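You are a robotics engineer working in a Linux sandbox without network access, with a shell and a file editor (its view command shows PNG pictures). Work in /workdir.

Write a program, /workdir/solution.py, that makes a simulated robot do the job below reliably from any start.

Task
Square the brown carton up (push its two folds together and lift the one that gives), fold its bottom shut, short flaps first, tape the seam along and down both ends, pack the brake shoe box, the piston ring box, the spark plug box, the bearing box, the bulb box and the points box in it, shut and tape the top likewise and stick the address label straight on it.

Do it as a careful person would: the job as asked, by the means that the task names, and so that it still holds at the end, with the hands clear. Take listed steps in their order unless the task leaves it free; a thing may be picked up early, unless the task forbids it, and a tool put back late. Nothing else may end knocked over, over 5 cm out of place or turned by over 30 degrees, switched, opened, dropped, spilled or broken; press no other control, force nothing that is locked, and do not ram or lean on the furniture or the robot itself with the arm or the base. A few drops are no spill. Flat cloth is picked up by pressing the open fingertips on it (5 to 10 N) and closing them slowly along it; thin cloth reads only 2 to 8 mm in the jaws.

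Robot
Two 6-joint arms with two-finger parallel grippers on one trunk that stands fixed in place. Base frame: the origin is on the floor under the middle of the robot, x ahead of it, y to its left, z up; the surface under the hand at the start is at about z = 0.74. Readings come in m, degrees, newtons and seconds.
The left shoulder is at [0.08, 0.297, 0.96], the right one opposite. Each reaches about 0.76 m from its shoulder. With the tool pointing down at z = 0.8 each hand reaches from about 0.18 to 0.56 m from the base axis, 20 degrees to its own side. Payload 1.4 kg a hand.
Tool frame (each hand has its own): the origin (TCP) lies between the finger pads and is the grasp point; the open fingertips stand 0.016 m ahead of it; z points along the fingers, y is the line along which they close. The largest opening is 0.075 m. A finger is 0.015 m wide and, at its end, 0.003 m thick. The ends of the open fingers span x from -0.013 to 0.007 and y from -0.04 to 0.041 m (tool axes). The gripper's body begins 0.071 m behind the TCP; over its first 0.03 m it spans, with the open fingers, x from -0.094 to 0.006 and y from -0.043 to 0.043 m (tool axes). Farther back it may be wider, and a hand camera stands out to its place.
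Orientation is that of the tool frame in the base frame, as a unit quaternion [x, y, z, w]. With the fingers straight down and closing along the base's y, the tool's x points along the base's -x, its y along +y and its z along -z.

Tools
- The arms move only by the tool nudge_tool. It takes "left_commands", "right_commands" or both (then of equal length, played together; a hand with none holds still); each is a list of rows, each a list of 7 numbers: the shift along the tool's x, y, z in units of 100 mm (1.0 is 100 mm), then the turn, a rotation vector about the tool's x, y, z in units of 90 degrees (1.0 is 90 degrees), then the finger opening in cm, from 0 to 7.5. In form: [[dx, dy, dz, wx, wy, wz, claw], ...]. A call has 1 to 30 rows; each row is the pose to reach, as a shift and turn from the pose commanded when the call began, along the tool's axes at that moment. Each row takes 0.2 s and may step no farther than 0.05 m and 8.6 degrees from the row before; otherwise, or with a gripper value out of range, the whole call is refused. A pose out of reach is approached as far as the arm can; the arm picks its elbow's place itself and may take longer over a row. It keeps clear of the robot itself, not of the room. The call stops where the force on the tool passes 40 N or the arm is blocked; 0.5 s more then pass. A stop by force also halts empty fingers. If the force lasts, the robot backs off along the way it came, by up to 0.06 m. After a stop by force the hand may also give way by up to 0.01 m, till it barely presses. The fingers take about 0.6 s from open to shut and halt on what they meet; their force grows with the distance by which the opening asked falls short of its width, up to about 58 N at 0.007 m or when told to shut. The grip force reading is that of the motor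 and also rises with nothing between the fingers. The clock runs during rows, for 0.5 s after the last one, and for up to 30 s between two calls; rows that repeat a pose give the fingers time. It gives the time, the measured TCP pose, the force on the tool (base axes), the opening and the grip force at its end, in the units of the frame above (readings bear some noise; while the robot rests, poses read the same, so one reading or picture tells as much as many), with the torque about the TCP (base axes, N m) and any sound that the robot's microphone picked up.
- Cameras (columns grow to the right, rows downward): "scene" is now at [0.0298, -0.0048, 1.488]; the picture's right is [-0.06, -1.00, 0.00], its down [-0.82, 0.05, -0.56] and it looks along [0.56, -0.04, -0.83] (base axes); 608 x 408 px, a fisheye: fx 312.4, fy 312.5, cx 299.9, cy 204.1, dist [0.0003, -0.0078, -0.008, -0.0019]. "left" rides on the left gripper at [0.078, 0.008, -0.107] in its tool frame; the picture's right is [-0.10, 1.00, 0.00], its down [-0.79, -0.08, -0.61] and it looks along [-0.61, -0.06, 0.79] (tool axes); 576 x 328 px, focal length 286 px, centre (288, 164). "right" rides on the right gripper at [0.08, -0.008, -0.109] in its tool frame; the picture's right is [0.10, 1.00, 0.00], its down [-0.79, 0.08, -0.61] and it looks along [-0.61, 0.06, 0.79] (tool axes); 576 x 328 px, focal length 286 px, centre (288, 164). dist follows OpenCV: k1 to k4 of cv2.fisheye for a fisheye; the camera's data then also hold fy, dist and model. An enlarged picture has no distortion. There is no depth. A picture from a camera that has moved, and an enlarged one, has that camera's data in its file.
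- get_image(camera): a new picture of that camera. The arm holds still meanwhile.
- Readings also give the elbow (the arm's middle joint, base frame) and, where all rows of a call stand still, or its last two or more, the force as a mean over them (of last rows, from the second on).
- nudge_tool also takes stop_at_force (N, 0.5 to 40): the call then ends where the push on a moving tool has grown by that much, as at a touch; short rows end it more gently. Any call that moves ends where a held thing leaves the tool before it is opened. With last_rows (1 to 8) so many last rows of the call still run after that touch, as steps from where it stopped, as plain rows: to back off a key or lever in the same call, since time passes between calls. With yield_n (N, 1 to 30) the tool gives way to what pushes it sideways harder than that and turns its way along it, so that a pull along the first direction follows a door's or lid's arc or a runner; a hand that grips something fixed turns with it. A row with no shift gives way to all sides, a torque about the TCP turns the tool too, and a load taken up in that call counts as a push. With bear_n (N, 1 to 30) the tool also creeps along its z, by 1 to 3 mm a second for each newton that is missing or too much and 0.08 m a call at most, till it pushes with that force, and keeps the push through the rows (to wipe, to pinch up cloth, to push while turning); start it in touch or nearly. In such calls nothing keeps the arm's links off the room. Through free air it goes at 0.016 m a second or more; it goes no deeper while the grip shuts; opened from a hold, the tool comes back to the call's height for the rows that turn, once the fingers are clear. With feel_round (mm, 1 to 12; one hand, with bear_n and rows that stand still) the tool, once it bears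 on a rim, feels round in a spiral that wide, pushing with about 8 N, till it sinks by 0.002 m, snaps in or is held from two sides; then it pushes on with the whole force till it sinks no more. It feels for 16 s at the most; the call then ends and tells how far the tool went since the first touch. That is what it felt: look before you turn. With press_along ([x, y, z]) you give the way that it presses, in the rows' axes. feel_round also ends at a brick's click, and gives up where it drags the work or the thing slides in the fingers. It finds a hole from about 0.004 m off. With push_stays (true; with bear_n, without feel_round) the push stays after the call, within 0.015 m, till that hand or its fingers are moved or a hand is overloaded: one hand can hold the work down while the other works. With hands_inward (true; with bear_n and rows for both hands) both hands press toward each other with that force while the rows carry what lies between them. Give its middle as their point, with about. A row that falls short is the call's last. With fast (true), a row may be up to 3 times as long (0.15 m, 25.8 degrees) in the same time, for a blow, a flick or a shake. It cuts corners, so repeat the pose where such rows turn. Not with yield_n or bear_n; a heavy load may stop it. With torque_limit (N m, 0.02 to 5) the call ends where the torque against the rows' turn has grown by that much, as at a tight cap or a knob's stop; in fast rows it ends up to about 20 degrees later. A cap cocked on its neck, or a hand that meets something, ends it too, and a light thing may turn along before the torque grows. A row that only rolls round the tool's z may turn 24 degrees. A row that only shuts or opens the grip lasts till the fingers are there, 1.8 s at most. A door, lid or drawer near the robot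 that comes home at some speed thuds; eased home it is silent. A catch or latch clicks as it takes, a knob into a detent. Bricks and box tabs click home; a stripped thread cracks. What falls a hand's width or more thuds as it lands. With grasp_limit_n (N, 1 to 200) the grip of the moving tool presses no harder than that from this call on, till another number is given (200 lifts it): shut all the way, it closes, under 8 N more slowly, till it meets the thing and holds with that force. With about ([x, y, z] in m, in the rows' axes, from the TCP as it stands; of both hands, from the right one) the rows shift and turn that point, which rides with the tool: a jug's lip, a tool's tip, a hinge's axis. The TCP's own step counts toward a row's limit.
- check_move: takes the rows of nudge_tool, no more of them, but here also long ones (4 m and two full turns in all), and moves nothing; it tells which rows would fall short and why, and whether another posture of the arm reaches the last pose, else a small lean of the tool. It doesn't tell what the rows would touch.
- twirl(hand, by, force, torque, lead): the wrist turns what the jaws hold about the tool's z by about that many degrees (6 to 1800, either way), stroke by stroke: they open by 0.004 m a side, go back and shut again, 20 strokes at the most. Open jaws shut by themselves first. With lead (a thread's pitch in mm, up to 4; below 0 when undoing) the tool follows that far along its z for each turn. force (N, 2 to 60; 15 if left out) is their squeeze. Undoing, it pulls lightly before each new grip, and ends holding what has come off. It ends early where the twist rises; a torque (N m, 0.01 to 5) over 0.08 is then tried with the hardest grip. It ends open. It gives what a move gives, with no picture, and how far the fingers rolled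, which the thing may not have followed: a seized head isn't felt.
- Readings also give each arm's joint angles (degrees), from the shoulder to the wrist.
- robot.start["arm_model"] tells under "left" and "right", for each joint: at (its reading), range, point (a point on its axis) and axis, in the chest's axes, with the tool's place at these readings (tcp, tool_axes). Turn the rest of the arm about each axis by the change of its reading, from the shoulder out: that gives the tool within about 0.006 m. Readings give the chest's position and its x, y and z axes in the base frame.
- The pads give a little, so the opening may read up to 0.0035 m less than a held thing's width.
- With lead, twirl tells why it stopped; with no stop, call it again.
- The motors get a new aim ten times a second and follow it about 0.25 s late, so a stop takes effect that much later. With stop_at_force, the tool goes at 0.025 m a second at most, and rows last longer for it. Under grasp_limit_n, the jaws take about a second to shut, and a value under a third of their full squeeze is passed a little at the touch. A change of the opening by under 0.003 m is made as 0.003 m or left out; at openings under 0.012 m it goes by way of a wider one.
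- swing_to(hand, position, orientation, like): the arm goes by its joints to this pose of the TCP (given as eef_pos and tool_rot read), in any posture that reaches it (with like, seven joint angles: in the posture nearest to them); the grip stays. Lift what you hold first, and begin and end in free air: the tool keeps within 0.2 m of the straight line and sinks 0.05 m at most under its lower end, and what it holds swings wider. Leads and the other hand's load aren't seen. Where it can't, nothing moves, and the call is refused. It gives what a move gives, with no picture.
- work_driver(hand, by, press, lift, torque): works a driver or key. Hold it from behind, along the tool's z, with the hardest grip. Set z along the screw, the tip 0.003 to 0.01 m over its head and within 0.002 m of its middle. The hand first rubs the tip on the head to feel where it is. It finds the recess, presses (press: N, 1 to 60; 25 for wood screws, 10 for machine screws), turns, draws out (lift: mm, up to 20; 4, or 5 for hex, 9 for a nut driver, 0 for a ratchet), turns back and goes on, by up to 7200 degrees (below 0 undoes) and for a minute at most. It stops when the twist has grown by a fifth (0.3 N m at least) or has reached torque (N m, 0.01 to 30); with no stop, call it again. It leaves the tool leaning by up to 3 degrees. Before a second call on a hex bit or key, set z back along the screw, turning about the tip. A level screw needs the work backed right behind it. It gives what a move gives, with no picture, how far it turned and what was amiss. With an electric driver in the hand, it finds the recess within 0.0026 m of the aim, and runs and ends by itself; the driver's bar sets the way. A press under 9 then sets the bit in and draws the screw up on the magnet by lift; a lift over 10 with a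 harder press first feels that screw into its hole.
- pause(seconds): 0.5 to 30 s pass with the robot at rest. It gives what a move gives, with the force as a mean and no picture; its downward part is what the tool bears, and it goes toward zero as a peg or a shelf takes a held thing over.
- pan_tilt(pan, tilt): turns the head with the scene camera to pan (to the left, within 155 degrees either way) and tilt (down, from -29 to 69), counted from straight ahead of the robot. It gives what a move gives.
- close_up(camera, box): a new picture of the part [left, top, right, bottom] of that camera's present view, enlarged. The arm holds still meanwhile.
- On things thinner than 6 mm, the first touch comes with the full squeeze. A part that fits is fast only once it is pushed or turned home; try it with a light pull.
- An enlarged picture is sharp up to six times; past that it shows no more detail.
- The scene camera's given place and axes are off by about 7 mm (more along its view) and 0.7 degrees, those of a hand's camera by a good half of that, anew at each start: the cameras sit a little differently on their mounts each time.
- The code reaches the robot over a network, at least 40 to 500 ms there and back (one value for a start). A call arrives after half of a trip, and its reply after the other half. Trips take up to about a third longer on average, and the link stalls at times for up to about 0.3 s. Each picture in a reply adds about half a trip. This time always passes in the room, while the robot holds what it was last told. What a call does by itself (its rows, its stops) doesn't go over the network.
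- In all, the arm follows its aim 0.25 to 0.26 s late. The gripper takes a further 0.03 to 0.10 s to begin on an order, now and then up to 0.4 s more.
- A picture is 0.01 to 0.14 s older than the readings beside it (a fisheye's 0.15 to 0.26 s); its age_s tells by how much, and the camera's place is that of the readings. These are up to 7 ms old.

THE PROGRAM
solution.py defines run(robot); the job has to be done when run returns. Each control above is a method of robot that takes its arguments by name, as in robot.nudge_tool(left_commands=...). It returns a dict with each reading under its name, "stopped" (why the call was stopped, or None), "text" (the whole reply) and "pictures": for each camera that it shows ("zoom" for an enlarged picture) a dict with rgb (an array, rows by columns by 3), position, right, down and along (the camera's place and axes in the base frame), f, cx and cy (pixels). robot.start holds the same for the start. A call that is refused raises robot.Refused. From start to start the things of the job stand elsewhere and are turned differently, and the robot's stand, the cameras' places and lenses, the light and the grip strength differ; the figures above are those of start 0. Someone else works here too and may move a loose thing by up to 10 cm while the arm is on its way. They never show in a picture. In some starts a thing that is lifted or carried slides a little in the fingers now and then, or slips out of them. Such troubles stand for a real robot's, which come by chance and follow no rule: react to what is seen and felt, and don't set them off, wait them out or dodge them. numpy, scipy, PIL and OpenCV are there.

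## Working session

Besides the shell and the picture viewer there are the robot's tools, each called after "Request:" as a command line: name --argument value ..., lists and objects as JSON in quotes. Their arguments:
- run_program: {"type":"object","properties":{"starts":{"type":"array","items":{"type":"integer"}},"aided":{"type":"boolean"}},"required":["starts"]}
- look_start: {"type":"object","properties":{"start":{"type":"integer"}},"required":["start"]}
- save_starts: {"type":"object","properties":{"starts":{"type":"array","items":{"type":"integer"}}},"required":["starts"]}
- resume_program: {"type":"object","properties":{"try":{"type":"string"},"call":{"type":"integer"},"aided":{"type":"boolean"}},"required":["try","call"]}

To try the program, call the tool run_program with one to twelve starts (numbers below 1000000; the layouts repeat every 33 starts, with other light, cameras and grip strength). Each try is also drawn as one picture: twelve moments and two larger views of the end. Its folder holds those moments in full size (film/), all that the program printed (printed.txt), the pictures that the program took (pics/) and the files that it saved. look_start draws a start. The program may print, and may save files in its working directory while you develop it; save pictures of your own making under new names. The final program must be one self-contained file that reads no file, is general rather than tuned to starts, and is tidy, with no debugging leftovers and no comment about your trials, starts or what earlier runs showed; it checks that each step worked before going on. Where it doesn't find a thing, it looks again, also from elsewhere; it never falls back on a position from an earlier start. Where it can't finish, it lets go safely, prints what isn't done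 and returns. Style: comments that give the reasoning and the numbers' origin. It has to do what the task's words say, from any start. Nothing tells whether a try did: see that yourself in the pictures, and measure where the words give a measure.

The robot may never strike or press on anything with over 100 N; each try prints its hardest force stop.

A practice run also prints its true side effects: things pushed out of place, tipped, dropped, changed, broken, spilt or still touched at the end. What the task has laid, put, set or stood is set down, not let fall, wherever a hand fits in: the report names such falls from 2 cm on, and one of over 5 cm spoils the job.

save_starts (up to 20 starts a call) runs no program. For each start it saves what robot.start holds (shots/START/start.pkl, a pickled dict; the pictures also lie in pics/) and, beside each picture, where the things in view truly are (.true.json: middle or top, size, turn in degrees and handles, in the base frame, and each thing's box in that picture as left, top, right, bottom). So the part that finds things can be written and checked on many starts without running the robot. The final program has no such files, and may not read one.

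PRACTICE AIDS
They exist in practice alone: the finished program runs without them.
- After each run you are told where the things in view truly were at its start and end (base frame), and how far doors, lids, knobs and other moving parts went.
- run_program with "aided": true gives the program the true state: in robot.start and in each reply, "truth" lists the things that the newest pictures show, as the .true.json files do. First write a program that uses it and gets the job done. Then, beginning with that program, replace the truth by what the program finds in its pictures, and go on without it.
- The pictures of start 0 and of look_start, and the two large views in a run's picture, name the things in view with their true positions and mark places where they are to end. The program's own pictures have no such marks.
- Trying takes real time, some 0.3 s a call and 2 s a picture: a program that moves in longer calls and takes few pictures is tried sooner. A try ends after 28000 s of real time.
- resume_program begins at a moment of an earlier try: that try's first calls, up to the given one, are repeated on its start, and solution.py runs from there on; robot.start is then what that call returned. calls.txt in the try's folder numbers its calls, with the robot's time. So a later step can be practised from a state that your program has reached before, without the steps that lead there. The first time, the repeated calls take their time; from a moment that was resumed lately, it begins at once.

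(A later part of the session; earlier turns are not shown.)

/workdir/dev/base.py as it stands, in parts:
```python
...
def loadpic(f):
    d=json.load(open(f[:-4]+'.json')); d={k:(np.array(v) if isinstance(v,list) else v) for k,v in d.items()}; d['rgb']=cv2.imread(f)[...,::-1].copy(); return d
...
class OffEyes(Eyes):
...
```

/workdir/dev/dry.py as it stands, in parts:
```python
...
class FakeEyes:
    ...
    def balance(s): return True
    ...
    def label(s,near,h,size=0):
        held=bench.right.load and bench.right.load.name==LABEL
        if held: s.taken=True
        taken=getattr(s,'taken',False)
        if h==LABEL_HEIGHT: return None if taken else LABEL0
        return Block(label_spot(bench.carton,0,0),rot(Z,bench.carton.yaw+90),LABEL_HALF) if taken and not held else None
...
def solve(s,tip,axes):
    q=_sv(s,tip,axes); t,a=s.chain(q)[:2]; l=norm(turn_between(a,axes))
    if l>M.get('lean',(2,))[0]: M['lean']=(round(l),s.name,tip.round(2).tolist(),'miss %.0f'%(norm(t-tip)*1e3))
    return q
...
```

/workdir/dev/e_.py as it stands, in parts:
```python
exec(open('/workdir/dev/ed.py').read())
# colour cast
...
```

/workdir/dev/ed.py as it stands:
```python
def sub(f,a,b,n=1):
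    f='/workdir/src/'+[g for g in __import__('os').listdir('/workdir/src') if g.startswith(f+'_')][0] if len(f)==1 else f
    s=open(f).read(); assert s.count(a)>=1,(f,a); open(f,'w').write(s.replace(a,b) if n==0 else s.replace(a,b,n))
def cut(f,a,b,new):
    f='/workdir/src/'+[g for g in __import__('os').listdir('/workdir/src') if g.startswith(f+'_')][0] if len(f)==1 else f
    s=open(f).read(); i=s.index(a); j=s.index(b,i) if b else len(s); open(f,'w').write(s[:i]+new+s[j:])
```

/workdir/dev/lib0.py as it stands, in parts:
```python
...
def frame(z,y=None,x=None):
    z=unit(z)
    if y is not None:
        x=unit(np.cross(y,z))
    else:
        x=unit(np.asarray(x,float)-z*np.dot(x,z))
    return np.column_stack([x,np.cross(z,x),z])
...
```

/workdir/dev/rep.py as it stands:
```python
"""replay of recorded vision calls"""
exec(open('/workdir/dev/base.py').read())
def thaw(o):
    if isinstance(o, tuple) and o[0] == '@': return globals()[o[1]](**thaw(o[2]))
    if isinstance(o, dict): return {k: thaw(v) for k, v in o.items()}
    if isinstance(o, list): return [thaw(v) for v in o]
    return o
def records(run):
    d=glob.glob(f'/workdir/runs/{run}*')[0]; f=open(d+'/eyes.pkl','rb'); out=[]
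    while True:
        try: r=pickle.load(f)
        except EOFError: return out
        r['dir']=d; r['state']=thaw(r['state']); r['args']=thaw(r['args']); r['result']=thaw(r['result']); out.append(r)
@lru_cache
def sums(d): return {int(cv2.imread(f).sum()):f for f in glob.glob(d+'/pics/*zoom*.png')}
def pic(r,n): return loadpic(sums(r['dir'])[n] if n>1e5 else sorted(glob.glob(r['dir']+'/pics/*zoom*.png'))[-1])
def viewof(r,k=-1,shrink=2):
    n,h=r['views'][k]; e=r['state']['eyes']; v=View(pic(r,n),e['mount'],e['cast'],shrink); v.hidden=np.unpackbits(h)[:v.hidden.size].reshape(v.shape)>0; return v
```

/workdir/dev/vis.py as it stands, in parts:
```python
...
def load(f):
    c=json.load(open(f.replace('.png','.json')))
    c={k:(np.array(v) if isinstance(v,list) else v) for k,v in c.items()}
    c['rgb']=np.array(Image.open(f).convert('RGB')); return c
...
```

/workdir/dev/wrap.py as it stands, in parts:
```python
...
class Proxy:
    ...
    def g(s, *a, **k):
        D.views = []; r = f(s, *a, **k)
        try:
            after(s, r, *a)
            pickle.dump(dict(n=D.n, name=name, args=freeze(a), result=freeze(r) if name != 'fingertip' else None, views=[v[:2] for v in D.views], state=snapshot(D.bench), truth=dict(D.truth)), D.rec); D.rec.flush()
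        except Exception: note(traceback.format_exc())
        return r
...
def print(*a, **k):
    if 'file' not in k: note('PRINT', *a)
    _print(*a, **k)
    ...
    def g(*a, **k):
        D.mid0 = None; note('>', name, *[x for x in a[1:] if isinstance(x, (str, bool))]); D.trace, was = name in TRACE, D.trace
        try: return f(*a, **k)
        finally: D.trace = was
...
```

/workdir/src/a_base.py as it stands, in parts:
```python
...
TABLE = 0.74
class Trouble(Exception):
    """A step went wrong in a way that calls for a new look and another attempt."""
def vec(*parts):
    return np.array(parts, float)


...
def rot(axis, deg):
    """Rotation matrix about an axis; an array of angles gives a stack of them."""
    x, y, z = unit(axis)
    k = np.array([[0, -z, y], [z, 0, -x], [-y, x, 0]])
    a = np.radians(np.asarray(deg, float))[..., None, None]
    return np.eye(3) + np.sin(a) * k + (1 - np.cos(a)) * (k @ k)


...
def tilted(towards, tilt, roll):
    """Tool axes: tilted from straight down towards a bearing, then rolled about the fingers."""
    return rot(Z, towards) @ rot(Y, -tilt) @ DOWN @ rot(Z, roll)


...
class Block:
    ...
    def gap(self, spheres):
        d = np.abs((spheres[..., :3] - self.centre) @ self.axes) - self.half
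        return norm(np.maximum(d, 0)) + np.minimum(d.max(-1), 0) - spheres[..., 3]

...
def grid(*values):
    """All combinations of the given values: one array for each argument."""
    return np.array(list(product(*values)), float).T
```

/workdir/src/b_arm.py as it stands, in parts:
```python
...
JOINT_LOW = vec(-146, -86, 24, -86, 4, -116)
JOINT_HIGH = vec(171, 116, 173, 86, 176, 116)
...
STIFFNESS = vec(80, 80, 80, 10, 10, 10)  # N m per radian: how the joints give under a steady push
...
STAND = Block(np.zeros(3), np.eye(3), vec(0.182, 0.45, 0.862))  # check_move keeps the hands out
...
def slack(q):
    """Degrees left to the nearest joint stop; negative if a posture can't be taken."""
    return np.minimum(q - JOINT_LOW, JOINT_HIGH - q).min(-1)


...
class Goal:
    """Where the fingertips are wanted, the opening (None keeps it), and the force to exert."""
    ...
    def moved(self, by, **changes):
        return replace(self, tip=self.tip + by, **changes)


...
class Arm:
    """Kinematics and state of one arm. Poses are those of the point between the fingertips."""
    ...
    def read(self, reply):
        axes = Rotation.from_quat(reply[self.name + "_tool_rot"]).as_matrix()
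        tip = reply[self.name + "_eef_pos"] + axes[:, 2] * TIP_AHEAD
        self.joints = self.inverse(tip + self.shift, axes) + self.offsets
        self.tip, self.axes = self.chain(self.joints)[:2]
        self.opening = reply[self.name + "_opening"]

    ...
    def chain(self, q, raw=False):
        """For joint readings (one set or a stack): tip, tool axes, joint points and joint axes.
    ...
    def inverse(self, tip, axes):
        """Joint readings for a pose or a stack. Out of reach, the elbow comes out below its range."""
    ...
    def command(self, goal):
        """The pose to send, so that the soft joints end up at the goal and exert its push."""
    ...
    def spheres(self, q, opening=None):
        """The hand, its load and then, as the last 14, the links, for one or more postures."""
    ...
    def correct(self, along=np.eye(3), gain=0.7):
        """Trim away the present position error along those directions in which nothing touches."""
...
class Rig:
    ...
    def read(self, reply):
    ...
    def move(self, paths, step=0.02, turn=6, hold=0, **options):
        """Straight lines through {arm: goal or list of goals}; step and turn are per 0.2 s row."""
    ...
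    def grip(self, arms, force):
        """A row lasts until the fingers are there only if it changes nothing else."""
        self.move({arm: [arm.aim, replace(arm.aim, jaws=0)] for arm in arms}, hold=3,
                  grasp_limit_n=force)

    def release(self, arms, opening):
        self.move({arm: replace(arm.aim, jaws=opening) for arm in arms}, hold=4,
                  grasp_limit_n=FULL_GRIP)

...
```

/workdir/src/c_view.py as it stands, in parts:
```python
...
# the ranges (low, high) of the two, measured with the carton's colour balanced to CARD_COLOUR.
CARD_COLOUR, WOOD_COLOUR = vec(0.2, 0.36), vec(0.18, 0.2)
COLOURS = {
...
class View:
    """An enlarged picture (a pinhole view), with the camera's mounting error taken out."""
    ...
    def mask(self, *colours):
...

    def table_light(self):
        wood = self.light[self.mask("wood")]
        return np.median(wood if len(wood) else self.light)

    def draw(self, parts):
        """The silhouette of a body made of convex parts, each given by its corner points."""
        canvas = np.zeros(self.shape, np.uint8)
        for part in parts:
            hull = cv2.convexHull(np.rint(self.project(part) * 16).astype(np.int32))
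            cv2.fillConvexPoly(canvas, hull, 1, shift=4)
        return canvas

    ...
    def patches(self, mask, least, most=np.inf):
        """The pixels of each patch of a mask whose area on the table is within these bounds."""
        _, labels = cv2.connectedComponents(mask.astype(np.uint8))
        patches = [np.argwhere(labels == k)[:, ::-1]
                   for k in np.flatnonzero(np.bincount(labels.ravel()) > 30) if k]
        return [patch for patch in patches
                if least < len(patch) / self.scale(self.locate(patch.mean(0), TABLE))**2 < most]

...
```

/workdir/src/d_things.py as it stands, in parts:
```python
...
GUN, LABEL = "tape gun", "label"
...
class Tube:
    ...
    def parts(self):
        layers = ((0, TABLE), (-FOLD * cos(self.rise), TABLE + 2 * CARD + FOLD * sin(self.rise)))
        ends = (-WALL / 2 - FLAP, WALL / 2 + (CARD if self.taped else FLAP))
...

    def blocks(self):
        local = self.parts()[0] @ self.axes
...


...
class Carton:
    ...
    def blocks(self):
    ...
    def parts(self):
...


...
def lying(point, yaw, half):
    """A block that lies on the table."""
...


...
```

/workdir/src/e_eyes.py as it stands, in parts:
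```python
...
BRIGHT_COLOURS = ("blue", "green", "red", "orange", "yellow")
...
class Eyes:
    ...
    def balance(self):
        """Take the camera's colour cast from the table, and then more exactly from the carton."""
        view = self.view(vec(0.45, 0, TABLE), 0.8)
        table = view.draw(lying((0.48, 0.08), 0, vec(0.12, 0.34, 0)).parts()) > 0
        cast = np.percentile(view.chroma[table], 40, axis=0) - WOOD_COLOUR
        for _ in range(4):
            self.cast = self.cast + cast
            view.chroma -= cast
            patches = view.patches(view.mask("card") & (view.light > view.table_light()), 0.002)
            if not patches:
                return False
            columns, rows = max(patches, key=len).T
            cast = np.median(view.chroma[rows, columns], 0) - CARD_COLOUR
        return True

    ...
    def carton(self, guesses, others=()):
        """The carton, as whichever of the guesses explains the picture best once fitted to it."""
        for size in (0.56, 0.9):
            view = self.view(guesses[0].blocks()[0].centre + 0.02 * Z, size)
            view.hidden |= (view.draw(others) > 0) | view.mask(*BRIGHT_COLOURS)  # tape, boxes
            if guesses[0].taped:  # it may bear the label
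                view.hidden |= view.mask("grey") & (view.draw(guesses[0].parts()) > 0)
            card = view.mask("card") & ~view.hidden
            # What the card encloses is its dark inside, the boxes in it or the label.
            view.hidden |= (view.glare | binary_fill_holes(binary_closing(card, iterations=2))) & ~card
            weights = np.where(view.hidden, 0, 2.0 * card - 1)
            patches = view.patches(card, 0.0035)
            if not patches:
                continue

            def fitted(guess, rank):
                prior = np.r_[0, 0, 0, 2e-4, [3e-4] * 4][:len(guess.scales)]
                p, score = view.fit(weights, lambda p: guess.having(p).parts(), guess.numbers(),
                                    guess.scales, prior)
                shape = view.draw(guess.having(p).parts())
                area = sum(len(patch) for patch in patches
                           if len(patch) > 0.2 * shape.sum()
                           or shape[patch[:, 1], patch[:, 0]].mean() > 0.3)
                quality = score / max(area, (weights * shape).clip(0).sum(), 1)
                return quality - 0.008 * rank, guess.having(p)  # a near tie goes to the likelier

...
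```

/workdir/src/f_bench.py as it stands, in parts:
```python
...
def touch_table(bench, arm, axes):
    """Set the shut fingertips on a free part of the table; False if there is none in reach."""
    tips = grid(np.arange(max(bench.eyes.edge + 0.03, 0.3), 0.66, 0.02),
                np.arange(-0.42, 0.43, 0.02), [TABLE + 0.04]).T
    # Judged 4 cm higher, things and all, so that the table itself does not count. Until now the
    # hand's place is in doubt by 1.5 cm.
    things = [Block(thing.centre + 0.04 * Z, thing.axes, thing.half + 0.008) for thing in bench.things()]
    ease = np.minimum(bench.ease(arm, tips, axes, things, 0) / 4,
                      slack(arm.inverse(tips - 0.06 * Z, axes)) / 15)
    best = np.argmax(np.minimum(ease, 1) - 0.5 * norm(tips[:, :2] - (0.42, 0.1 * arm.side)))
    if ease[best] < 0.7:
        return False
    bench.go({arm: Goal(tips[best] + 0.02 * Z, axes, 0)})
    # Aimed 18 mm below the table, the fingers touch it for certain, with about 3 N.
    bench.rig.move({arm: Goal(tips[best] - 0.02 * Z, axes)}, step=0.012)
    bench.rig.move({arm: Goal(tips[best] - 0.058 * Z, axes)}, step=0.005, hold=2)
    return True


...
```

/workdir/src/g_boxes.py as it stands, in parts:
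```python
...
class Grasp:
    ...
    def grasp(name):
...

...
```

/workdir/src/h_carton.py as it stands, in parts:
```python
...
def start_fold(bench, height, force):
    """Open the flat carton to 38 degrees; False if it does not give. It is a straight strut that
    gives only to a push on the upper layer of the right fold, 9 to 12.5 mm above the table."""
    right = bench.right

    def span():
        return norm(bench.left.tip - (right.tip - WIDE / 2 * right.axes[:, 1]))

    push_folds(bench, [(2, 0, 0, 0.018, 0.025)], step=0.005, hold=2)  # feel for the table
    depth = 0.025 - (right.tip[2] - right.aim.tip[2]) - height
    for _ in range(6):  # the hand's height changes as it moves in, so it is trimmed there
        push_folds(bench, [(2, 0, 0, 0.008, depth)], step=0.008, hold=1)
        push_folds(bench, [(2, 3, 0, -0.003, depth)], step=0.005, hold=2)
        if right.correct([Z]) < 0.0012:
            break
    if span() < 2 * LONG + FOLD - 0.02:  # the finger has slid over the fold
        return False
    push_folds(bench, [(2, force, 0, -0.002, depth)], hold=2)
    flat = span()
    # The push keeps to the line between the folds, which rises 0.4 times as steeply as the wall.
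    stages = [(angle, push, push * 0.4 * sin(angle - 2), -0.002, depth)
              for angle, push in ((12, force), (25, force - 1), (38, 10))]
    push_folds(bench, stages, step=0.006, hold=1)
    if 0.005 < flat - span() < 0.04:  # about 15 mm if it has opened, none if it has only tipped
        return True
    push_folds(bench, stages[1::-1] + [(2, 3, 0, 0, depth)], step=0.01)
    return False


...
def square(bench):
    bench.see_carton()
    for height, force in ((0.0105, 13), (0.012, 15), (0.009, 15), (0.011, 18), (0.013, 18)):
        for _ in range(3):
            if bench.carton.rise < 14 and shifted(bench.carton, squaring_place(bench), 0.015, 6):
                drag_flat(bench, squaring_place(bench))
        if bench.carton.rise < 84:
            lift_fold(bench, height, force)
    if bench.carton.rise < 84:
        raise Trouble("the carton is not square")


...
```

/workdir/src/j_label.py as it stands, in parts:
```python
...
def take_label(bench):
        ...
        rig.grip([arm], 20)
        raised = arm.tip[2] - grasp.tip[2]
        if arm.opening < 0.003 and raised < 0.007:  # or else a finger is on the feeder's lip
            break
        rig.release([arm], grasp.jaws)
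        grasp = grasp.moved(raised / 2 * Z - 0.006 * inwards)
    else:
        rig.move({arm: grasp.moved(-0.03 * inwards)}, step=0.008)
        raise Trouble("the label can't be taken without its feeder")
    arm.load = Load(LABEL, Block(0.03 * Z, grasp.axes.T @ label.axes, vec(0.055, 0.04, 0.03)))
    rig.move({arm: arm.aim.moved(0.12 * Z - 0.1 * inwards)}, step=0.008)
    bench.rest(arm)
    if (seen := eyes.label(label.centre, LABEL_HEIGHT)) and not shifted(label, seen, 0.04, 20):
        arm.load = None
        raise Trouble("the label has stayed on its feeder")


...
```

View /workdir/v/m.png

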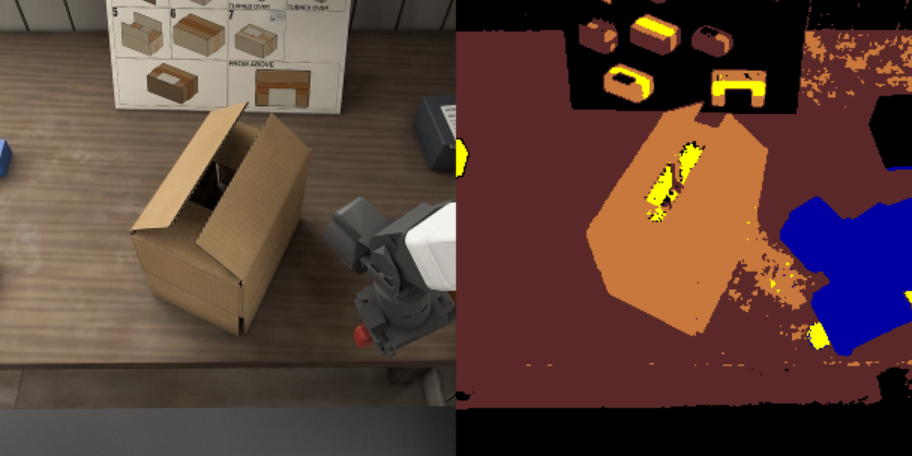

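```bash
cd /workdir/dev; cat > s_.py <<'EOF'
exec(open('rep.py').read())
from scipy.ndimage import gaussian_filter, gaussian_filter1d
runs={}
for d in sorted(glob.glob('/workdir/runs/*_start*')):
    if os.path.exists(d+'/eyes.pkl') and os.path.exists(d+'/pics/005_zoom.png') and int(os.path.basename(d)[:3])>=80:
        s=d.split('start')[1]
        if s not in runs or os.path.getsize(d+'/eyes.pkl')>os.path.getsize(runs[s]+'/eyes.pkl'): runs[s]=d
def valley(v):
    brown=v.chroma[v.mask('wood','card')&~v.glare][:,1]
    levels=np.arange(0.24,0.335,0.01)
    counts=(abs(brown[:,None]-levels)<0.02).sum(0)+1
    return levels[np.argmin(counts*(1+10*abs(levels-0.28)))]
out={}
for s,d in runs.items():
    try: R=[r for r in records(os.path.basename(d)) if r['name']=='carton']
    except Exception as e: print(s,e); continue
    res=[]
    for r in R[::max(1,len(R)//25)]:
        c=r['result'] or r['args'][0][0]
        try: v=viewof(r,0)
        except Exception: continue
        shape=v.draw(c.parts())>0; both=v.mask('wood','card')&~v.hidden; q=[]
        t=valley(v)
        for th in (0.28,t):
            card=both&((v.chroma[...,1]>th)|v.glare)
            ps=[p for p in v.patches(card,0.0035) if shape[p[:,1],p[:,0]].mean()>0.3]
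            area=sum(map(len,ps)); w=np.where(v.hidden,0,2.*card-1)
            q.append((w*shape).sum()/max(area,(w*shape).clip(0).sum(),1))
        res.append(q+[t])
    if res:
        res=np.array(res); print(os.path.basename(d),len(res),'fixed',np.sort(res[:,0])[[0,1%len(res),len(res)//2]],'adapt',np.sort(res[:,1])[[0,1%len(res),len(res)//2]],'t',res[:,2].min().round(2),res[:,2].max().round(2),'worst loss',(res[:,1]-res[:,0]).min().round(3))
EOF
time python s_.py
```

```text
093_start35 27 fixed [0.654 0.716 0.901] adapt [0.652 0.716 0.901] t 0.28 0.29 worst loss -0.004
093_start37 27 fixed [0.665 0.756 0.93 ] adapt [0.665 0.751 0.928] t 0.28 0.3 worst loss -0.008
099_start38 34 fixed [0.722 0.73  0.92 ] adapt [0.726 0.738 0.92 ] t 0.28 0.3 worst loss -0.01
093_start40 35 fixed [0.891 0.897 0.94 ] adapt [0.887 0.897 0.945] t 0.28 0.29 worst loss -0.005
099_start43 37 fixed [0.663 0.67  0.904] adapt [0.663 0.666 0.904] t 0.28 0.3 worst loss -0.01
093_start45 40 fixed [0.85  0.859 0.939] adapt [0.844 0.853 0.942] t 0.28 0.3 worst loss -0.015
099_start47 26 fixed [0.514 0.519 0.844] adapt [0.52  0.524 0.835] t 0.28 0.31 worst loss -0.037
099_start50 32 fixed [-15781.   -15778.        0.96] adapt [-15781.   -15778.        0.96] t 0.28 0.3 worst loss -204.21
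106_start34 30 fixed [0.372 0.742 0.905] adapt [0.345 0.742 0.905] t 0.28 0.3 worst loss -0.027
112_start36 28 fixed [0.514 0.554 0.875] adapt [0.514 0.536 0.871] t 0.28 0.3 worst loss -0.018
106_start39 28 fixed [0.312 0.537 0.88 ] adapt [0.245 0.533 0.88 ] t 0.28 0.3 worst loss -0.068
112_start41 4 fixed [0.98  0.981 0.981] adapt [0.978 0.978 0.978] t 0.29 0.29 worst loss -0.004
106_start48 4 fixed [0.977 0.978 0.979] adapt [0.974 0.974 0.974] t 0.3 0.3 worst loss -0.005
112_start52 37 fixed [0.65  0.65  0.826] adapt [0.647 0.651 0.815] t 0.29 0.31 worst loss -0.024
112_start33 26 fixed [0.538 0.598 0.895] adapt [0.532 0.587 0.891] t 0.28 0.3 worst loss -0.046
112_start42 26 fixed [0.785 0.787 0.931] adapt [0.782 0.835 0.915] t 0.29 0.32 worst loss -0.045
real	0m41.568s
user	0m34.778s
sys	0m1.068s
```

```bash
cd /workdir/dev; python - <<'EOF'
s=open('s_.py').read()
s=s.replace("""        try: v=viewof(r,0)""","""        try: v=viewof(r,0 if r['result'] is None else -1)""")
s=s.replace("""        shape=v.draw""","""        v.hidden |= (v.draw(r['args'][1]) > 0) | v.mask(*BRIGHT_COLOURS)
        if c.taped: v.hidden |= v.mask("grey") & (v.draw(c.parts()) > 0)
        shape=v.draw""")
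s=s.replace("w=np.where(v.hidden,0,2.*card-1)","w=np.where(v.hidden|((v.glare | binary_fill_holes(binary_closing(card, iterations=2))) & ~card),0,2.*card-1)")
open('s_.py','w').write(s)
EOF
python s_.py
```

```text
093_start35 27 fixed [0.936 0.961 0.98 ] adapt [0.936 0.961 0.98 ] t 0.28 0.29 worst loss -0.004
093_start37 27 fixed [0.7   0.795 0.95 ] adapt [0.7   0.797 0.95 ] t 0.28 0.3 worst loss -0.003
099_start38 34 fixed [0.913 0.951 0.977] adapt [0.907 0.953 0.974] t 0.28 0.3 worst loss -0.006
093_start40 35 fixed [0.955 0.956 0.976] adapt [0.955 0.956 0.98 ] t 0.28 0.29 worst loss -0.004
099_start43 37 fixed [0.951 0.954 0.98 ] adapt [0.953 0.953 0.981] t 0.28 0.3 worst loss -0.008
093_start45 40 fixed [0.953 0.953 0.974] adapt [0.951 0.951 0.978] t 0.28 0.3 worst loss -0.014
099_start47 26 fixed [0.941 0.948 0.97 ] adapt [0.933 0.941 0.972] t 0.28 0.31 worst loss -0.02
099_start50 32 fixed [-15781.   -15778.        0.97] adapt [-15781.   -15778.        0.97] t 0.28 0.3 worst loss -204.21
106_start34 30 fixed [0.878 0.941 0.983] adapt [0.866 0.933 0.983] t 0.28 0.3 worst loss -0.015
112_start36 28 fixed [0.871 0.911 0.973] adapt [0.858 0.91  0.974] t 0.28 0.3 worst loss -0.014
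106_start39 28 fixed [0.851 0.942 0.973] adapt [0.829 0.93  0.973] t 0.28 0.3 worst loss -0.022
112_start41 4 fixed [0.98  0.981 0.981] adapt [0.978 0.978 0.979] t 0.29 0.29 worst loss -0.004
106_start48 4 fixed [0.978 0.979 0.979] adapt [0.975 0.975 0.975] t 0.3 0.3 worst loss -0.005
112_start52 37 fixed [0.939 0.947 0.965] adapt [0.934 0.943 0.962] t 0.29 0.31 worst loss -0.025
112_start33 26 fixed [0.94  0.963 0.979] adapt [0.909 0.956 0.978] t 0.28 0.3 worst loss -0.031
112_start42 26 fixed [0.843 0.846 0.969] adapt [0.93  0.931 0.97 ] t 0.29 0.32 worst loss -0.022
```

```bash
cd /workdir/dev; python - <<'EOF'
s=open('s_.py').read()
s=s.replace("""            q.append(""","""            w=w*np.where(both&~v.glare,np.clip(abs(v.chroma[...,1]-th)/0.05,0,1),1); area=sum(w[p[:,1],p[:,0]].sum() for p in ps)
            q.append(""")
s=s.replace("for th in (0.28,t)","for th in (0.29,t)")
open('s_.py','w').write(s)
EOF
python s_.py
```

```text
093_start35 27 fixed [0.938 0.966 0.991] adapt [0.946 0.972 0.991] t 0.28 0.29 worst loss -0.002
093_start37 27 fixed [0.715 0.807 0.961] adapt [0.715 0.807 0.961] t 0.28 0.3 worst loss -0.004
099_start38 34 fixed [0.946 0.967 0.988] adapt [0.941 0.966 0.987] t 0.28 0.3 worst loss -0.005
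093_start40 35 fixed [0.97  0.973 0.992] adapt [0.97  0.97  0.991] t 0.28 0.29 worst loss -0.003
099_start43 37 fixed [0.962 0.962 0.989] adapt [0.965 0.965 0.991] t 0.28 0.3 worst loss -0.001
093_start45 40 fixed [0.971 0.971 0.989] adapt [0.964 0.965 0.99 ] t 0.28 0.3 worst loss -0.006
099_start47 26 fixed [0.959 0.961 0.984] adapt [0.95  0.958 0.986] t 0.28 0.31 worst loss -0.009
099_start50 32 fixed [-15779.439 -15775.885      0.985] adapt [-15781.    -15777.998      0.985] t 0.28 0.3 worst loss -4.628
106_start34 30 fixed [0.906 0.952 0.991] adapt [0.906 0.952 0.992] t 0.28 0.3 worst loss -0.005
112_start36 28 fixed [0.889 0.939 0.988] adapt [0.889 0.939 0.984] t 0.28 0.3 worst loss -0.005
106_start39 28 fixed [0.895 0.949 0.984] adapt [0.877 0.958 0.986] t 0.28 0.3 worst loss -0.018
112_start41 4 fixed [0.988 0.989 0.989] adapt [0.988 0.989 0.989] t 0.29 0.29 worst loss 0.0
106_start48 4 fixed [0.989 0.99  0.99 ] adapt [0.988 0.989 0.989] t 0.3 0.3 worst loss -0.001
112_start52 37 fixed [0.947 0.962 0.975] adapt [0.947 0.957 0.975] t 0.29 0.31 worst loss -0.01
112_start33 26 fixed [0.94  0.969 0.99 ] adapt [0.927 0.966 0.99 ] t 0.28 0.3 worst loss -0.013
112_start42 26 fixed [0.931 0.933 0.985] adapt [0.955 0.959 0.985] t 0.29 0.32 worst loss -0.012
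```

```bash
cd /workdir/dev; cat > s_.py <<'EOF'
exec(open('/workdir/dev/ed.py').read())
sub('c','''    def table_light(self):''','''    def likeness_to_card(self):
        """From -1 to 1. Shade can shift the table's colour halfway to the carton's, so the line
        between the two is drawn softly, and where the fewest pixels lie."""
        brown, yellowness = self.mask("wood", "card"), self.chroma[..., 1]
        levels = np.arange(0.24, 0.335, 0.01)
        counts = (abs(yellowness[brown][:, None] - levels) < 0.02).sum(0) + 1
        level = levels[np.argmin(counts * (1 + 10 * abs(levels - 0.28)))]
        likeness = np.where(brown, np.clip((yellowness - level) / 0.05, -1, 1), -1)
        return np.where(self.glare & self.mask("card"), 1, likeness)

    def table_light(self):''')
cut('e','''        """Take the camera's colour cast from the table''','''        for _ in range(4):
            self.cast''','''        """Find the camera's colour cast: at first as that which gives most pixels the colours of
        the table and the carton, and then more exactly from the carton alone."""
        view = self.view(vec(0.45, 0, TABLE), 0.8)
        table = view.chroma[view.draw(lying((0.46, 0.08), 0, vec(0.16, 0.4, 0)).parts()) > 0][::10]
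        casts = grid(*[np.arange(-0.15, 0.155, 0.01)] * 2).T
        wood, card = ((cdist(casts + colour, table) < 0.04).sum(1)
                      for colour in (WOOD_COLOUR, CARD_COLOUR))
        cast = casts[np.argmax(wood * card)]
''')
sub('e','''            card = view.mask("card") & ~view.hidden
''','''            likeness = view.likeness_to_card()
            card = (likeness > 0) & ~view.hidden
''')
sub('e','weights = np.where(view.hidden, 0, 2.0 * card - 1)','weights = np.where(view.hidden, 0, likeness)')
sub('e','''                area = sum(len(patch) for patch in patches
                           if len(patch) > 0.2 * shape.sum()
                           or shape[patch[:, 1], patch[:, 0]].mean() > 0.3)''','''                area = sum(weights[rows, columns].sum() for columns, rows in map(np.transpose, patches)
                           if len(rows) > 0.2 * shape.sum() or shape[rows, columns].mean() > 0.3)''')
EOF
python s_.py; cat > s_.py <<'EOF'
exec(open('rep.py').read())
class One(Eyes):
    def __init__(s,p): s.p=p; s.mount,s.cast=np.zeros(6),np.zeros(2)
    def view(s,*a,**k): s.v=View(s.p,s.mount,s.cast); return s.v
seen=set(); out=[]
for f in sorted(glob.glob('/workdir/runs/*_start*/pics/005_zoom.png'))[::-1]:
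    s=f.split('start')[1].split('/')[0]
    if s in seen or int(f.split('/')[3][:3])<90: continue
    seen.add(s); e=One(loadpic(f)); ok=e.balance(); v=e.v
    out.append((int(s),ok,*e.cast,*np.median(v.chroma[v.mask('wood')],0)))
for d in glob.glob('/workdir/shots/*'):
    p=pickle.load(open(d+'/start.pkl','rb'))['pictures']['scene']; p={k:(np.array(v) if isinstance(v,list) else v) for k,v in p.items()}
    e=OffEyes([p],p); ok=e.balance(); v=e.views[-1]; out.append((int(d.split('/')[-1]),ok,*e.cast,*np.median(v.chroma[v.mask('wood')],0)))
out=np.array(out); print(len(out),out[out[:,1]==0][:,0]); ok=out[out[:,1]>0]; print(ok[:,2:].min(0),ok[:,2:].max(0)); print(out[:17,0])
EOF
python s_.py; cd ..; grep -n "stopped in row" runs/112_start41/log.txt | head -1 | cut -c1-60; dev/l 112_start41 30 62 | cut -c1-120 | grep -v " box "
```

```text
69 []
[-0.1   -0.106  0.141  0.193] [0.053 0.008 0.174 0.22 ]
[52. 48. 47. 42. 41. 37. 36. 33. 39. 34. 50. 45. 43. 40. 38. 35.  3.]
32: 47   81.7    ! stopped in row 9 (right hand): the force 
 30 43.0 l [0.403 0.381 0.741] e[3 1 19] r1 
 31 43.0 tip left [0.403 0.381 0.741] [-1. -2.2]
 32 45.3 l [0.396 0.378 0.797] e[-4 -2 -5] r1 
 34 49.2 tip left [0.364 0.088 0.841] [-1.6 -0.]
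 36 54.5 tip left [0.35 -0.03 0.852] [0. 2.]
 38 58.6 tip left [0.293 0.038 0.979] [1.1 3.]
 41 70.0 r [0.302 -0.381 0.763] e[2 -1 3] r1 
 42 72.8 r [0.302 -0.381 0.74] e[2 -1 18] r1 
 43 72.8 tip right [0.302 -0.381 0.74] [-2.4 3.9]
 44 75.1 r [0.296 -0.379 0.797] e[-4 1 -5] r1 
 46 79.0 r [0.362 -0.381 0.763] e[2 -1 3] r1 
 47 81.7 ! stopped in row 9 (right hand): the force on the tool passed its limit at 42 N 
 47 81.7 r [0.361 -0.378 0.748] e[0 0 0] r0 
 47 81.7 PRINT stopped in row 9 (right hand): the force on the tool passed its limit at 42 N 
 48 83.2 l [0.481 0.409 1.142] e[0 0 0] r0 r [0.361 -0.379 0.748] e[0 0 0] r0 
 49 84.8 r [0.352 -0.38 0.779] e[3 1 -5] r0 
 50 86.4 r [0.334 -0.381 0.812] e[-3 3 -8] r1 
 51 88.0 r [0.324 -0.384 0.848] e[-2 2 -8] r1 
 56 96.1 ===== 0 looking over the table real 68
 60 97.3 carton Tube [0.444 0.075 1.25 1.5] T[0.445 0.079 0.742] y2 t0 
 61 97.3 label [0.447 -0.397 0.815] y8 err [-7. -4. 0.] -1
```

```bash
cd /workdir/dev; sed -i 's/vec(0.2, 0.36), vec(0.18, 0.2)/vec(0.2, 0.36), vec(0.16, 0.2)/' ../src/c_view.py; cat > s_.py <<'EOF'
exec(open('rep.py').read())
R=records('112_start41'); r=[r for r in R if r['n']<=44][-1]; S=r['state']; print(S.keys(),{k:v for k,v in S['eyes'].items() if k in('edge','wall')})
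arm=Arm('right'); arm.aim=Goal(0,0,0); q=arm.inverse(vec(0.36,-0.38,0.745),tilted(90,48,60)); print(q)
b=arm.spheres(q,0); print(b[:,1].min(), (b[:,1]-b[:,3]).min())
for k,t in [('feeder',S['bench']['feeder'])]+[('gun',g) for g in S['bench']['items'][GUN].blocks()]+[('fix',f) for f in S['bench']['fixtures']]: g=t.gap(b); print(k,g.min().round(3),b[g.argmin()])
tip,axes,points,hinges=arm.chain(q); J=np.cross(hinges,tip-points); C=J.T@np.diag(1/STIFFNESS)@J; print(C*1000, np.linalg.solve(C,vec(0,0,0.018)))
EOF
python s_.py; sed -n 48p ../runs/112_start41/calls.txt | cut -c1-200
```

```text
dict_keys(['bench', 'eyes', 'left', 'right']) {'edge': np.float64(0.19400000000000006), 'wall': np.float64(-0.48399999999999976)}
[-30.7    55.269  88.66   65.625  50.283 -71.585]
-0.5229604320131761 -0.5653894808546529
feeder -0.014 [ 0.43  -0.413  0.8    0.   ]
gun 0.094 [ 0.364 -0.376  0.749  0.   ]
gun 0.09 [ 0.364 -0.376  0.749  0.   ]
gun 0.111 [ 0.453 -0.415  0.813  0.   ]
fix -0.081 [ 0.429 -0.519  0.948  0.046]
fix 0.194 [ 0.453 -0.415  0.813  0.   ]
fix 0.939 [ 0.077 -0.31   0.96   0.05 ]
[[ 6.291 -1.067 -0.569]
 [-1.067  4.342  1.798]
 [-0.569  1.798  3.352]] [ 0.146 -2.825  6.909]
48 83.2 s nudge_tool
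```

```bash
cd /workdir/dev; sed -i 's/tilted(90,48,60)/tilted(10,36,0)/' s_.py; echo "print(STAND.gap(b[:-14]).min(), b[STAND.gap(b[:-14]).argmin()], points)" >> s_.py; python s_.py;  grep -A1 "stopped in row" ../runs/112_start41/log.txt | grep " r \[" | cut -c1-200 | head -3; grep -h -B1 "tip right" ../runs/112_start47/log.txt | head -9 | cut -c1-170
```

```text
dict_keys(['bench', 'eyes', 'left', 'right']) {'edge': np.float64(0.19400000000000006), 'wall': np.float64(-0.48399999999999976)}
[-21.933  18.384 150.693 -20.734  71.887 -26.758]
-0.43451916934930307 -0.4433229514442657
feeder 0.036 [ 0.384 -0.395  0.835  0.   ]
gun 0.069 [ 0.3   -0.347  0.808  0.   ]
gun 0.078 [ 0.377 -0.358  0.835  0.   ]
gun 0.132 [ 0.389 -0.351  0.859  0.   ]
fix 0.041 [ 0.329 -0.408  0.945  0.035]
fix 0.215 [ 0.389 -0.351  0.859  0.   ]
fix 0.936 [ 0.079 -0.307  0.96   0.05 ]
[[ 7.956 -1.962  4.164]
 [-1.962  5.573 -1.053]
 [ 4.164 -1.053  2.658]] [-19.626   0.196  37.595]
0.01748867614892101 [ 0.213 -0.414  0.806  0.013] [[ 0.06  -0.3    0.96 ]
 [ 0.079 -0.307  0.96 ]
 [ 0.156 -0.339  1.211]
 [ 0.254 -0.378  0.981]
 [ 0.29  -0.392  0.918]
 [ 0.29  -0.392  0.918]]
 47   81.7      r [ 0.361 -0.378  0.748] e[0 0 0] r0 o0.0 | T[0.445 0.079 0.742] y2 t0 
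 48   83.2      l [0.481 0.409 1.142] e[0 0 0] r0 o0.0 r [ 0.361 -0.379  0.748] e[0 0 0] r0 o0.0 | T[0.445 0.079 0.742] y2 t0 
101  174.4      r [ 0.363 -0.38   0.748] e[0 0 0] r0 o0.0 | T[0.445 0.079 0.742] y2 t0 
 42   72.6      r [ 0.303 -0.381  0.74 ] e[ 3 -1 18] r1 o0.0 | T[0.383 0.077 0.742] y13 t0 
 43   72.6 tip right [ 0.303 -0.381  0.74 ] [-3.2 11.5]
--
 47   84.6      r [ 0.582 -0.001  0.749] e[ 2 -1 27] r0 o0.0 | T[0.383 0.077 0.742] y13 t0 
 48   84.6 tip right [ 0.582 -0.001  0.749] None
 49   86.8      r [ 0.578 -0.003  0.789] e[ -2  -3 -13] r1 o0.0 | T[0.383 0.077 0.742] y13 t0 
 51   90.9 tip right [ 0.332 -0.081  0.837] [-3.5  9.9]
 53   96.4 tip right [0.298 0.032 0.852] [-0.6  6.6]
 55  100.3 tip right [ 0.266 -0.035  0.979] [-3.7  8. ]
```

```bash
cd /workdir/dev; cat > s_.py <<'EOF'
exec(open('/workdir/dev/ed.py').read())
cut('f','''    # Aimed 18 mm below the table''','''    return True


def calibrate''','''    # The last 26 mm are left to a push, of 5 to 10 N. Aimed straight down instead, fingertips that
    # stick to the table would wedge with up to 40 N.
    low = Goal(tips[best] - 0.032 * Z, axes, 0)
    give = arm.command(low).tip[2] - arm.command(replace(low, push=-Z)).tip[2]
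    bench.rig.move({arm: low.moved(0.012 * Z)}, step=0.012)
    bench.rig.move({arm: [replace(low, push=-depth / give * Z) for depth in np.linspace(0, 0.026, 6)]},
                   step=0.005, hold=2)
''')
EOF
python s_.py; cd ..; n=$(grep "> take_label" runs/112_start33/log.txt | head -1 | awk '{print $1}'); dev/l 112_start33 $((n+18)) $((n+48)) | grep -v " l \[\|carton" | cut -c1-100; n=$(grep "> take_label" runs/112_start47/log.txt | head -1 | awk '{print $1}'); dev/l 112_start47 $((n+18)) 1000 | grep -v " l \[\|carton" | head -22| cut -c1-140
```

```text
874 1790.3 r [0.445 -0.431 0.815] e[-1 1 0] r1 o30.1 
875 1792.5 r [0.49 -0.437 0.818] e[0 -1 3] r1 o22.0 
876 1793.8 r [0.49 -0.437 0.814] e[0 0 -1] r0 o22.0 
877 1796.8 r [0.497 -0.439 0.827] e[7 -2 12] r3 
878 1798.9 r [0.495 -0.438 0.82] e[4 -1 5] r1 o22.4 
879 1800.4 r [0.487 -0.435 0.816] e[2 1 -5] r0 o22.4 
880 1801.6 r [0.487 -0.436 0.821] e[2 0 0] r0 o22.4 
881 1804.4 r [0.487 -0.434 0.832] e[2 2 11] r3 
882 1806.4 r [0.485 -0.436 0.828] e[1 0 7] r1 o22.0 
883 1807.8 r [0.478 -0.434 0.827] e[0 1 0] r1 o22.0 
884 1809.0 r [0.478 -0.436 0.826] e[-1 0 0] r0 o22.0 
885 1811.8 r [0.478 -0.436 0.827] e[-1 -1 0] r0 
886 1816.6 r [0.379 -0.425 0.946] e[-1 -1 -1] r0 
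888 1820.9 label [0.533 -0.444 0.815] y-10 err [-4. -3. 0.] 0
888 1820.9 PRINT the label has stayed on its feeder; trying again
892 1826.6 ===== 13 sticking on the label real 1589
894 1826.6 label None
894 1826.6 > take_label
895 1826.6 label [0.533 -0.444 0.815] y-10 err [-4. -3. 0.] 0
896 1826.6 > slide_stroke
902 1783.8 label [0.455 -0.404 0.815] y4 err [-1. -5. 0.] -1
904 1792.5 r [0.368 -0.41 0.815] e[-2 -1 0] r2 o30.0 
905 1793.7 r [0.37 -0.409 0.814] e[0 1 -1] r2 o30.0 
906 1795.8 r [0.413 -0.406 0.815] e[-1 1 0] r0 o21.9 
907 1797.0 r [0.416 -0.406 0.816] e[1 1 1] r0 o21.9 
908 1799.3 r [0.423 -0.409 0.83] e[8 -3 15] r3 
909 1801.3 r [0.425 -0.409 0.835] e[11 -3 20] r4 o21.3 
910 1802.6 r [0.413 -0.406 0.824] e[4 0 2] r1 o21.6 
911 1803.7 r [0.409 -0.407 0.822] e[0 0 -1] r0 o21.6 
912 1806.5 r [0.41 -0.406 0.836] e[2 1 13] r3 
913 1808.0 ! right hand out of reach, approached as far as the arm can: row 1 (row 1: the arm can't take that pose from this posture; short 
913 1808.0 r [0.41 -0.405 0.835] e[0 0 0] r0 o22.2 
913 1808.0 PRINT a pose was out of reach; trying again
915 1810.9 r [0.393 -0.402 0.85] e[0 -2 -14] r1 o22.2 
916 1812.5 r [0.376 -0.397 0.88] e[1 -3 -12] r1 o22.2 
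921 1822.2 ===== 13 sticking on the label real 1598
923 1822.2 label None
923 1822.2 > take_label
924 1822.2 label [0.457 -0.405 0.815] y6 err [-1. -5. 0.] -0
926 1822.2 label [0.457 -0.405 0.815] y5 err [-1. -5. 0.] -1
928 1832.4 r [0.37 -0.412 0.815] e[-2 1 0] r4 o30.3 
929 1833.6 r [0.372 -0.412 0.814] e[0 0 -1] r3 o30.3 
```

```bash
cd /workdir/dev; cat > s_.py <<'EOF'
exec(open('/workdir/dev/ed.py').read())
cut('j','''    for _ in range(3):
        for _ in range(2):''','''        raise Trouble("the label can't''','''    for back in (0, 0.005, 0.01):
        for _ in range(2):
            rig.move({arm: grasp.moved(-back * inwards)}, step=0.008, hold=1)
            arm.correct()
        rig.grip([arm], 20)
        if arm.opening < 0.003:  # or else the jaws have the feeder's lip as well
            break
        rig.release([arm], grasp.jaws)
    else:
        rig.move({arm: grasp.moved(-0.05 * inwards)}, step=0.008)
''')
exec(open('rep.py').read())
R=records('112_start47'); r=[r for r in R if r['n']<=902][-1]; S=r['state']; print({k:v for k,v in S['eyes'].items() if k in('edge','wall')},S['right'].keys())
arm=Arm('right'); arm.aim=Goal(0,0,0); arm.offsets=S['right']['offsets']; arm.shift=S['right']['shift']; label=r['result']; inwards=label.axes[:,0]; tip=label.centre-0.04*inwards
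things=S['bench']['items'][GUN].blocks()+S['bench']['fixtures']+[STAND]
for dip in (30,36,42,48):
  for sw in (0,-10,-20,-30):
    axes=label.axes@rot(Y,dip)@rot(Z,sw)@frame(X,Z); o=[]
    for by in (0, -0.045 * inwards, 0.12 * Z - 0.1 * inwards):
        q=arm.inverse(tip+by,axes); b=arm.spheres(q,0.03); g=[t.gap(b if t is not STAND else b[:-14]).min() for t in things]; o+=[f'j{np.minimum(q-JOINT_LOW,JOINT_HIGH-q).argmin()}:{slack(q):.0f} g{np.argmin(g)}:{min(g)*1000:.0f}']
    print(dip,sw,o)
EOF
python s_.py; grep "out of reach" ../runs/112_start47/log.txt | head -1 | cut -c1-330
```

```text
{'edge': np.float64(0.2440000000000001), 'wall': np.float64(-0.48399999999999976)} dict_keys(['name', 'side', 'base', 'flange', 'trim', 'offsets', 'shift', 'load', 'tip', 'axes', 'joints', 'opening', 'aim', 'sent'])
30 0 ['j2:19 g3:-32', 'j2:12 g3:-40', 'j2:20 g3:-54']
30 -10 ['j2:12 g3:-9', 'j2:5 g3:-12', 'j2:12 g3:-15']
30 -20 ['j2:7 g3:7', 'j2:-1 g2:3', 'j2:6 g3:0']
30 -30 ['j3:2 g2:15', 'j3:-12 g2:3', 'j2:2 g3:18']
36 0 ['j2:22 g3:-33', 'j2:15 g3:-41', 'j2:24 g3:-53']
36 -10 ['j2:15 g3:-8', 'j2:7 g3:-12', 'j2:17 g3:-15']
36 -20 ['j2:10 g3:7', 'j2:1 g2:4', 'j2:11 g3:0']
36 -30 ['j2:8 g2:21', 'j2:-2 g2:3', 'j2:7 g3:18']
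42 0 ['j2:26 g3:-33', 'j2:19 g3:-41', 'j2:29 g3:-53']
42 -10 ['j2:19 g3:-8', 'j2:11 g3:-11', 'j2:22 g3:-15']
42 -20 ['j2:14 g3:7', 'j2:5 g2:4', 'j2:16 g3:1']
42 -30 ['j2:11 g3:25', 'j2:2 g2:4', 'j2:12 g3:18']
48 0 ['j2:30 g3:-33', 'j2:23 g3:-40', 'j2:33 g3:-51']
48 -10 ['j2:24 g3:-8', 'j2:16 g3:-11', 'j2:27 g3:-15']
48 -20 ['j2:19 g3:8', 'j2:10 g3:5', 'j2:22 g3:1']
48 -30 ['j2:16 g3:26', 'j2:6 g2:5', 'j2:17 g3:19']
913 1808.0    !  right hand out of reach, approached as far as the arm can: row 1 (row 1: the arm can't take that pose from this posture; short by 0.0 m and 3.0 degree
```

```bash
cd /workdir; grep -h -r "out of reach" runs/*/printed.txt | awk 'length>120' | sort -u | head -3 | cut -c1-420; grep -l "out of reach" runs/1*/log.txt runs/09*/log.txt | tr '\n' ' '; grep -h -B2 -A1 "out of reach, app" runs/112_start52/log.txt | cut -c1-230 | head -5; grep -n "out of reach" dev/wrap.py | cut -c1-250
```

```text
  NOTE 119.4 ['left hand out of reach, approached as far as the arm can: row 15 (row 15: the arm would meet the other arm; short by 0.011 m and 4.0 degrees)', 'right hand out of reach, approached as far as the arm can: row 15 (row 15: the arm would meet the other arm; short by 0.009 m and 3.0 degrees)', 'stopped in row 15 (left hand): the arm was blocked (hand on something outside); the commanded pose is now the meas
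  NOTE 120.7 ['left hand out of reach, approached as far as the arm can: row 3 (row 3: the arm would meet the other arm; short by 0.008 m and 2.0 degrees)', 'right hand out of reach, approached as far as the arm can: row 3 (row 3: the arm would meet the other arm; short by 0.009 m and 3.0 degrees)', 'stopped in row 3 (left hand): the arm was blocked (hand on the other arm); the commanded pose is now the measured one'
  NOTE 124.4 ['left hand out of reach, approached as far as the arm can: row 15 (row 15: the arm would meet the other arm; short by 0.008 m and 5.0 degrees)', 'right hand out of reach, approached as far as the arm can: row 15 (row 15: the arm would meet the other arm; short by 0.004 m and 3.0 degrees)']
runs/106_start36/log.txt runs/106_start48/log.txt runs/106_start52/log.txt runs/112_start47/log.txt runs/112_start52/log.txt runs/090_start40/log.txt runs/093_start43/log.txt runs/099_start47/log.txt 353  771.5      r [0.272 0.081 0.924] e[0 2 0] r2 F6 o21.7 | T[0.376 0.028 0.866] y62 t90 bbf=91 fbf=90 lbf=95 rbf=95 rw=89
354  772.6      r [0.252 0.088 0.905] e[-16   7 -19] r3 F6 o22.0 | T[0.376 0.028 0.866] y62 t90 bbf=91 fbf=90 lbf=95 rbf=95 rw=89
355  774.4    !  right hand out of reach, approached as far as the arm can: row 4 (row 4: the arm would meet the robot's body; short by 0.008 m and 2.0 degrees)
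355  774.4      r [0.244 0.101 0.9  ] e[0 0 0] r0 o21.7 | T[0.376 0.028 0.866] y62 t90 bbf=91 fbf=90 lbf=95 rbf=95 rw=89
--
```

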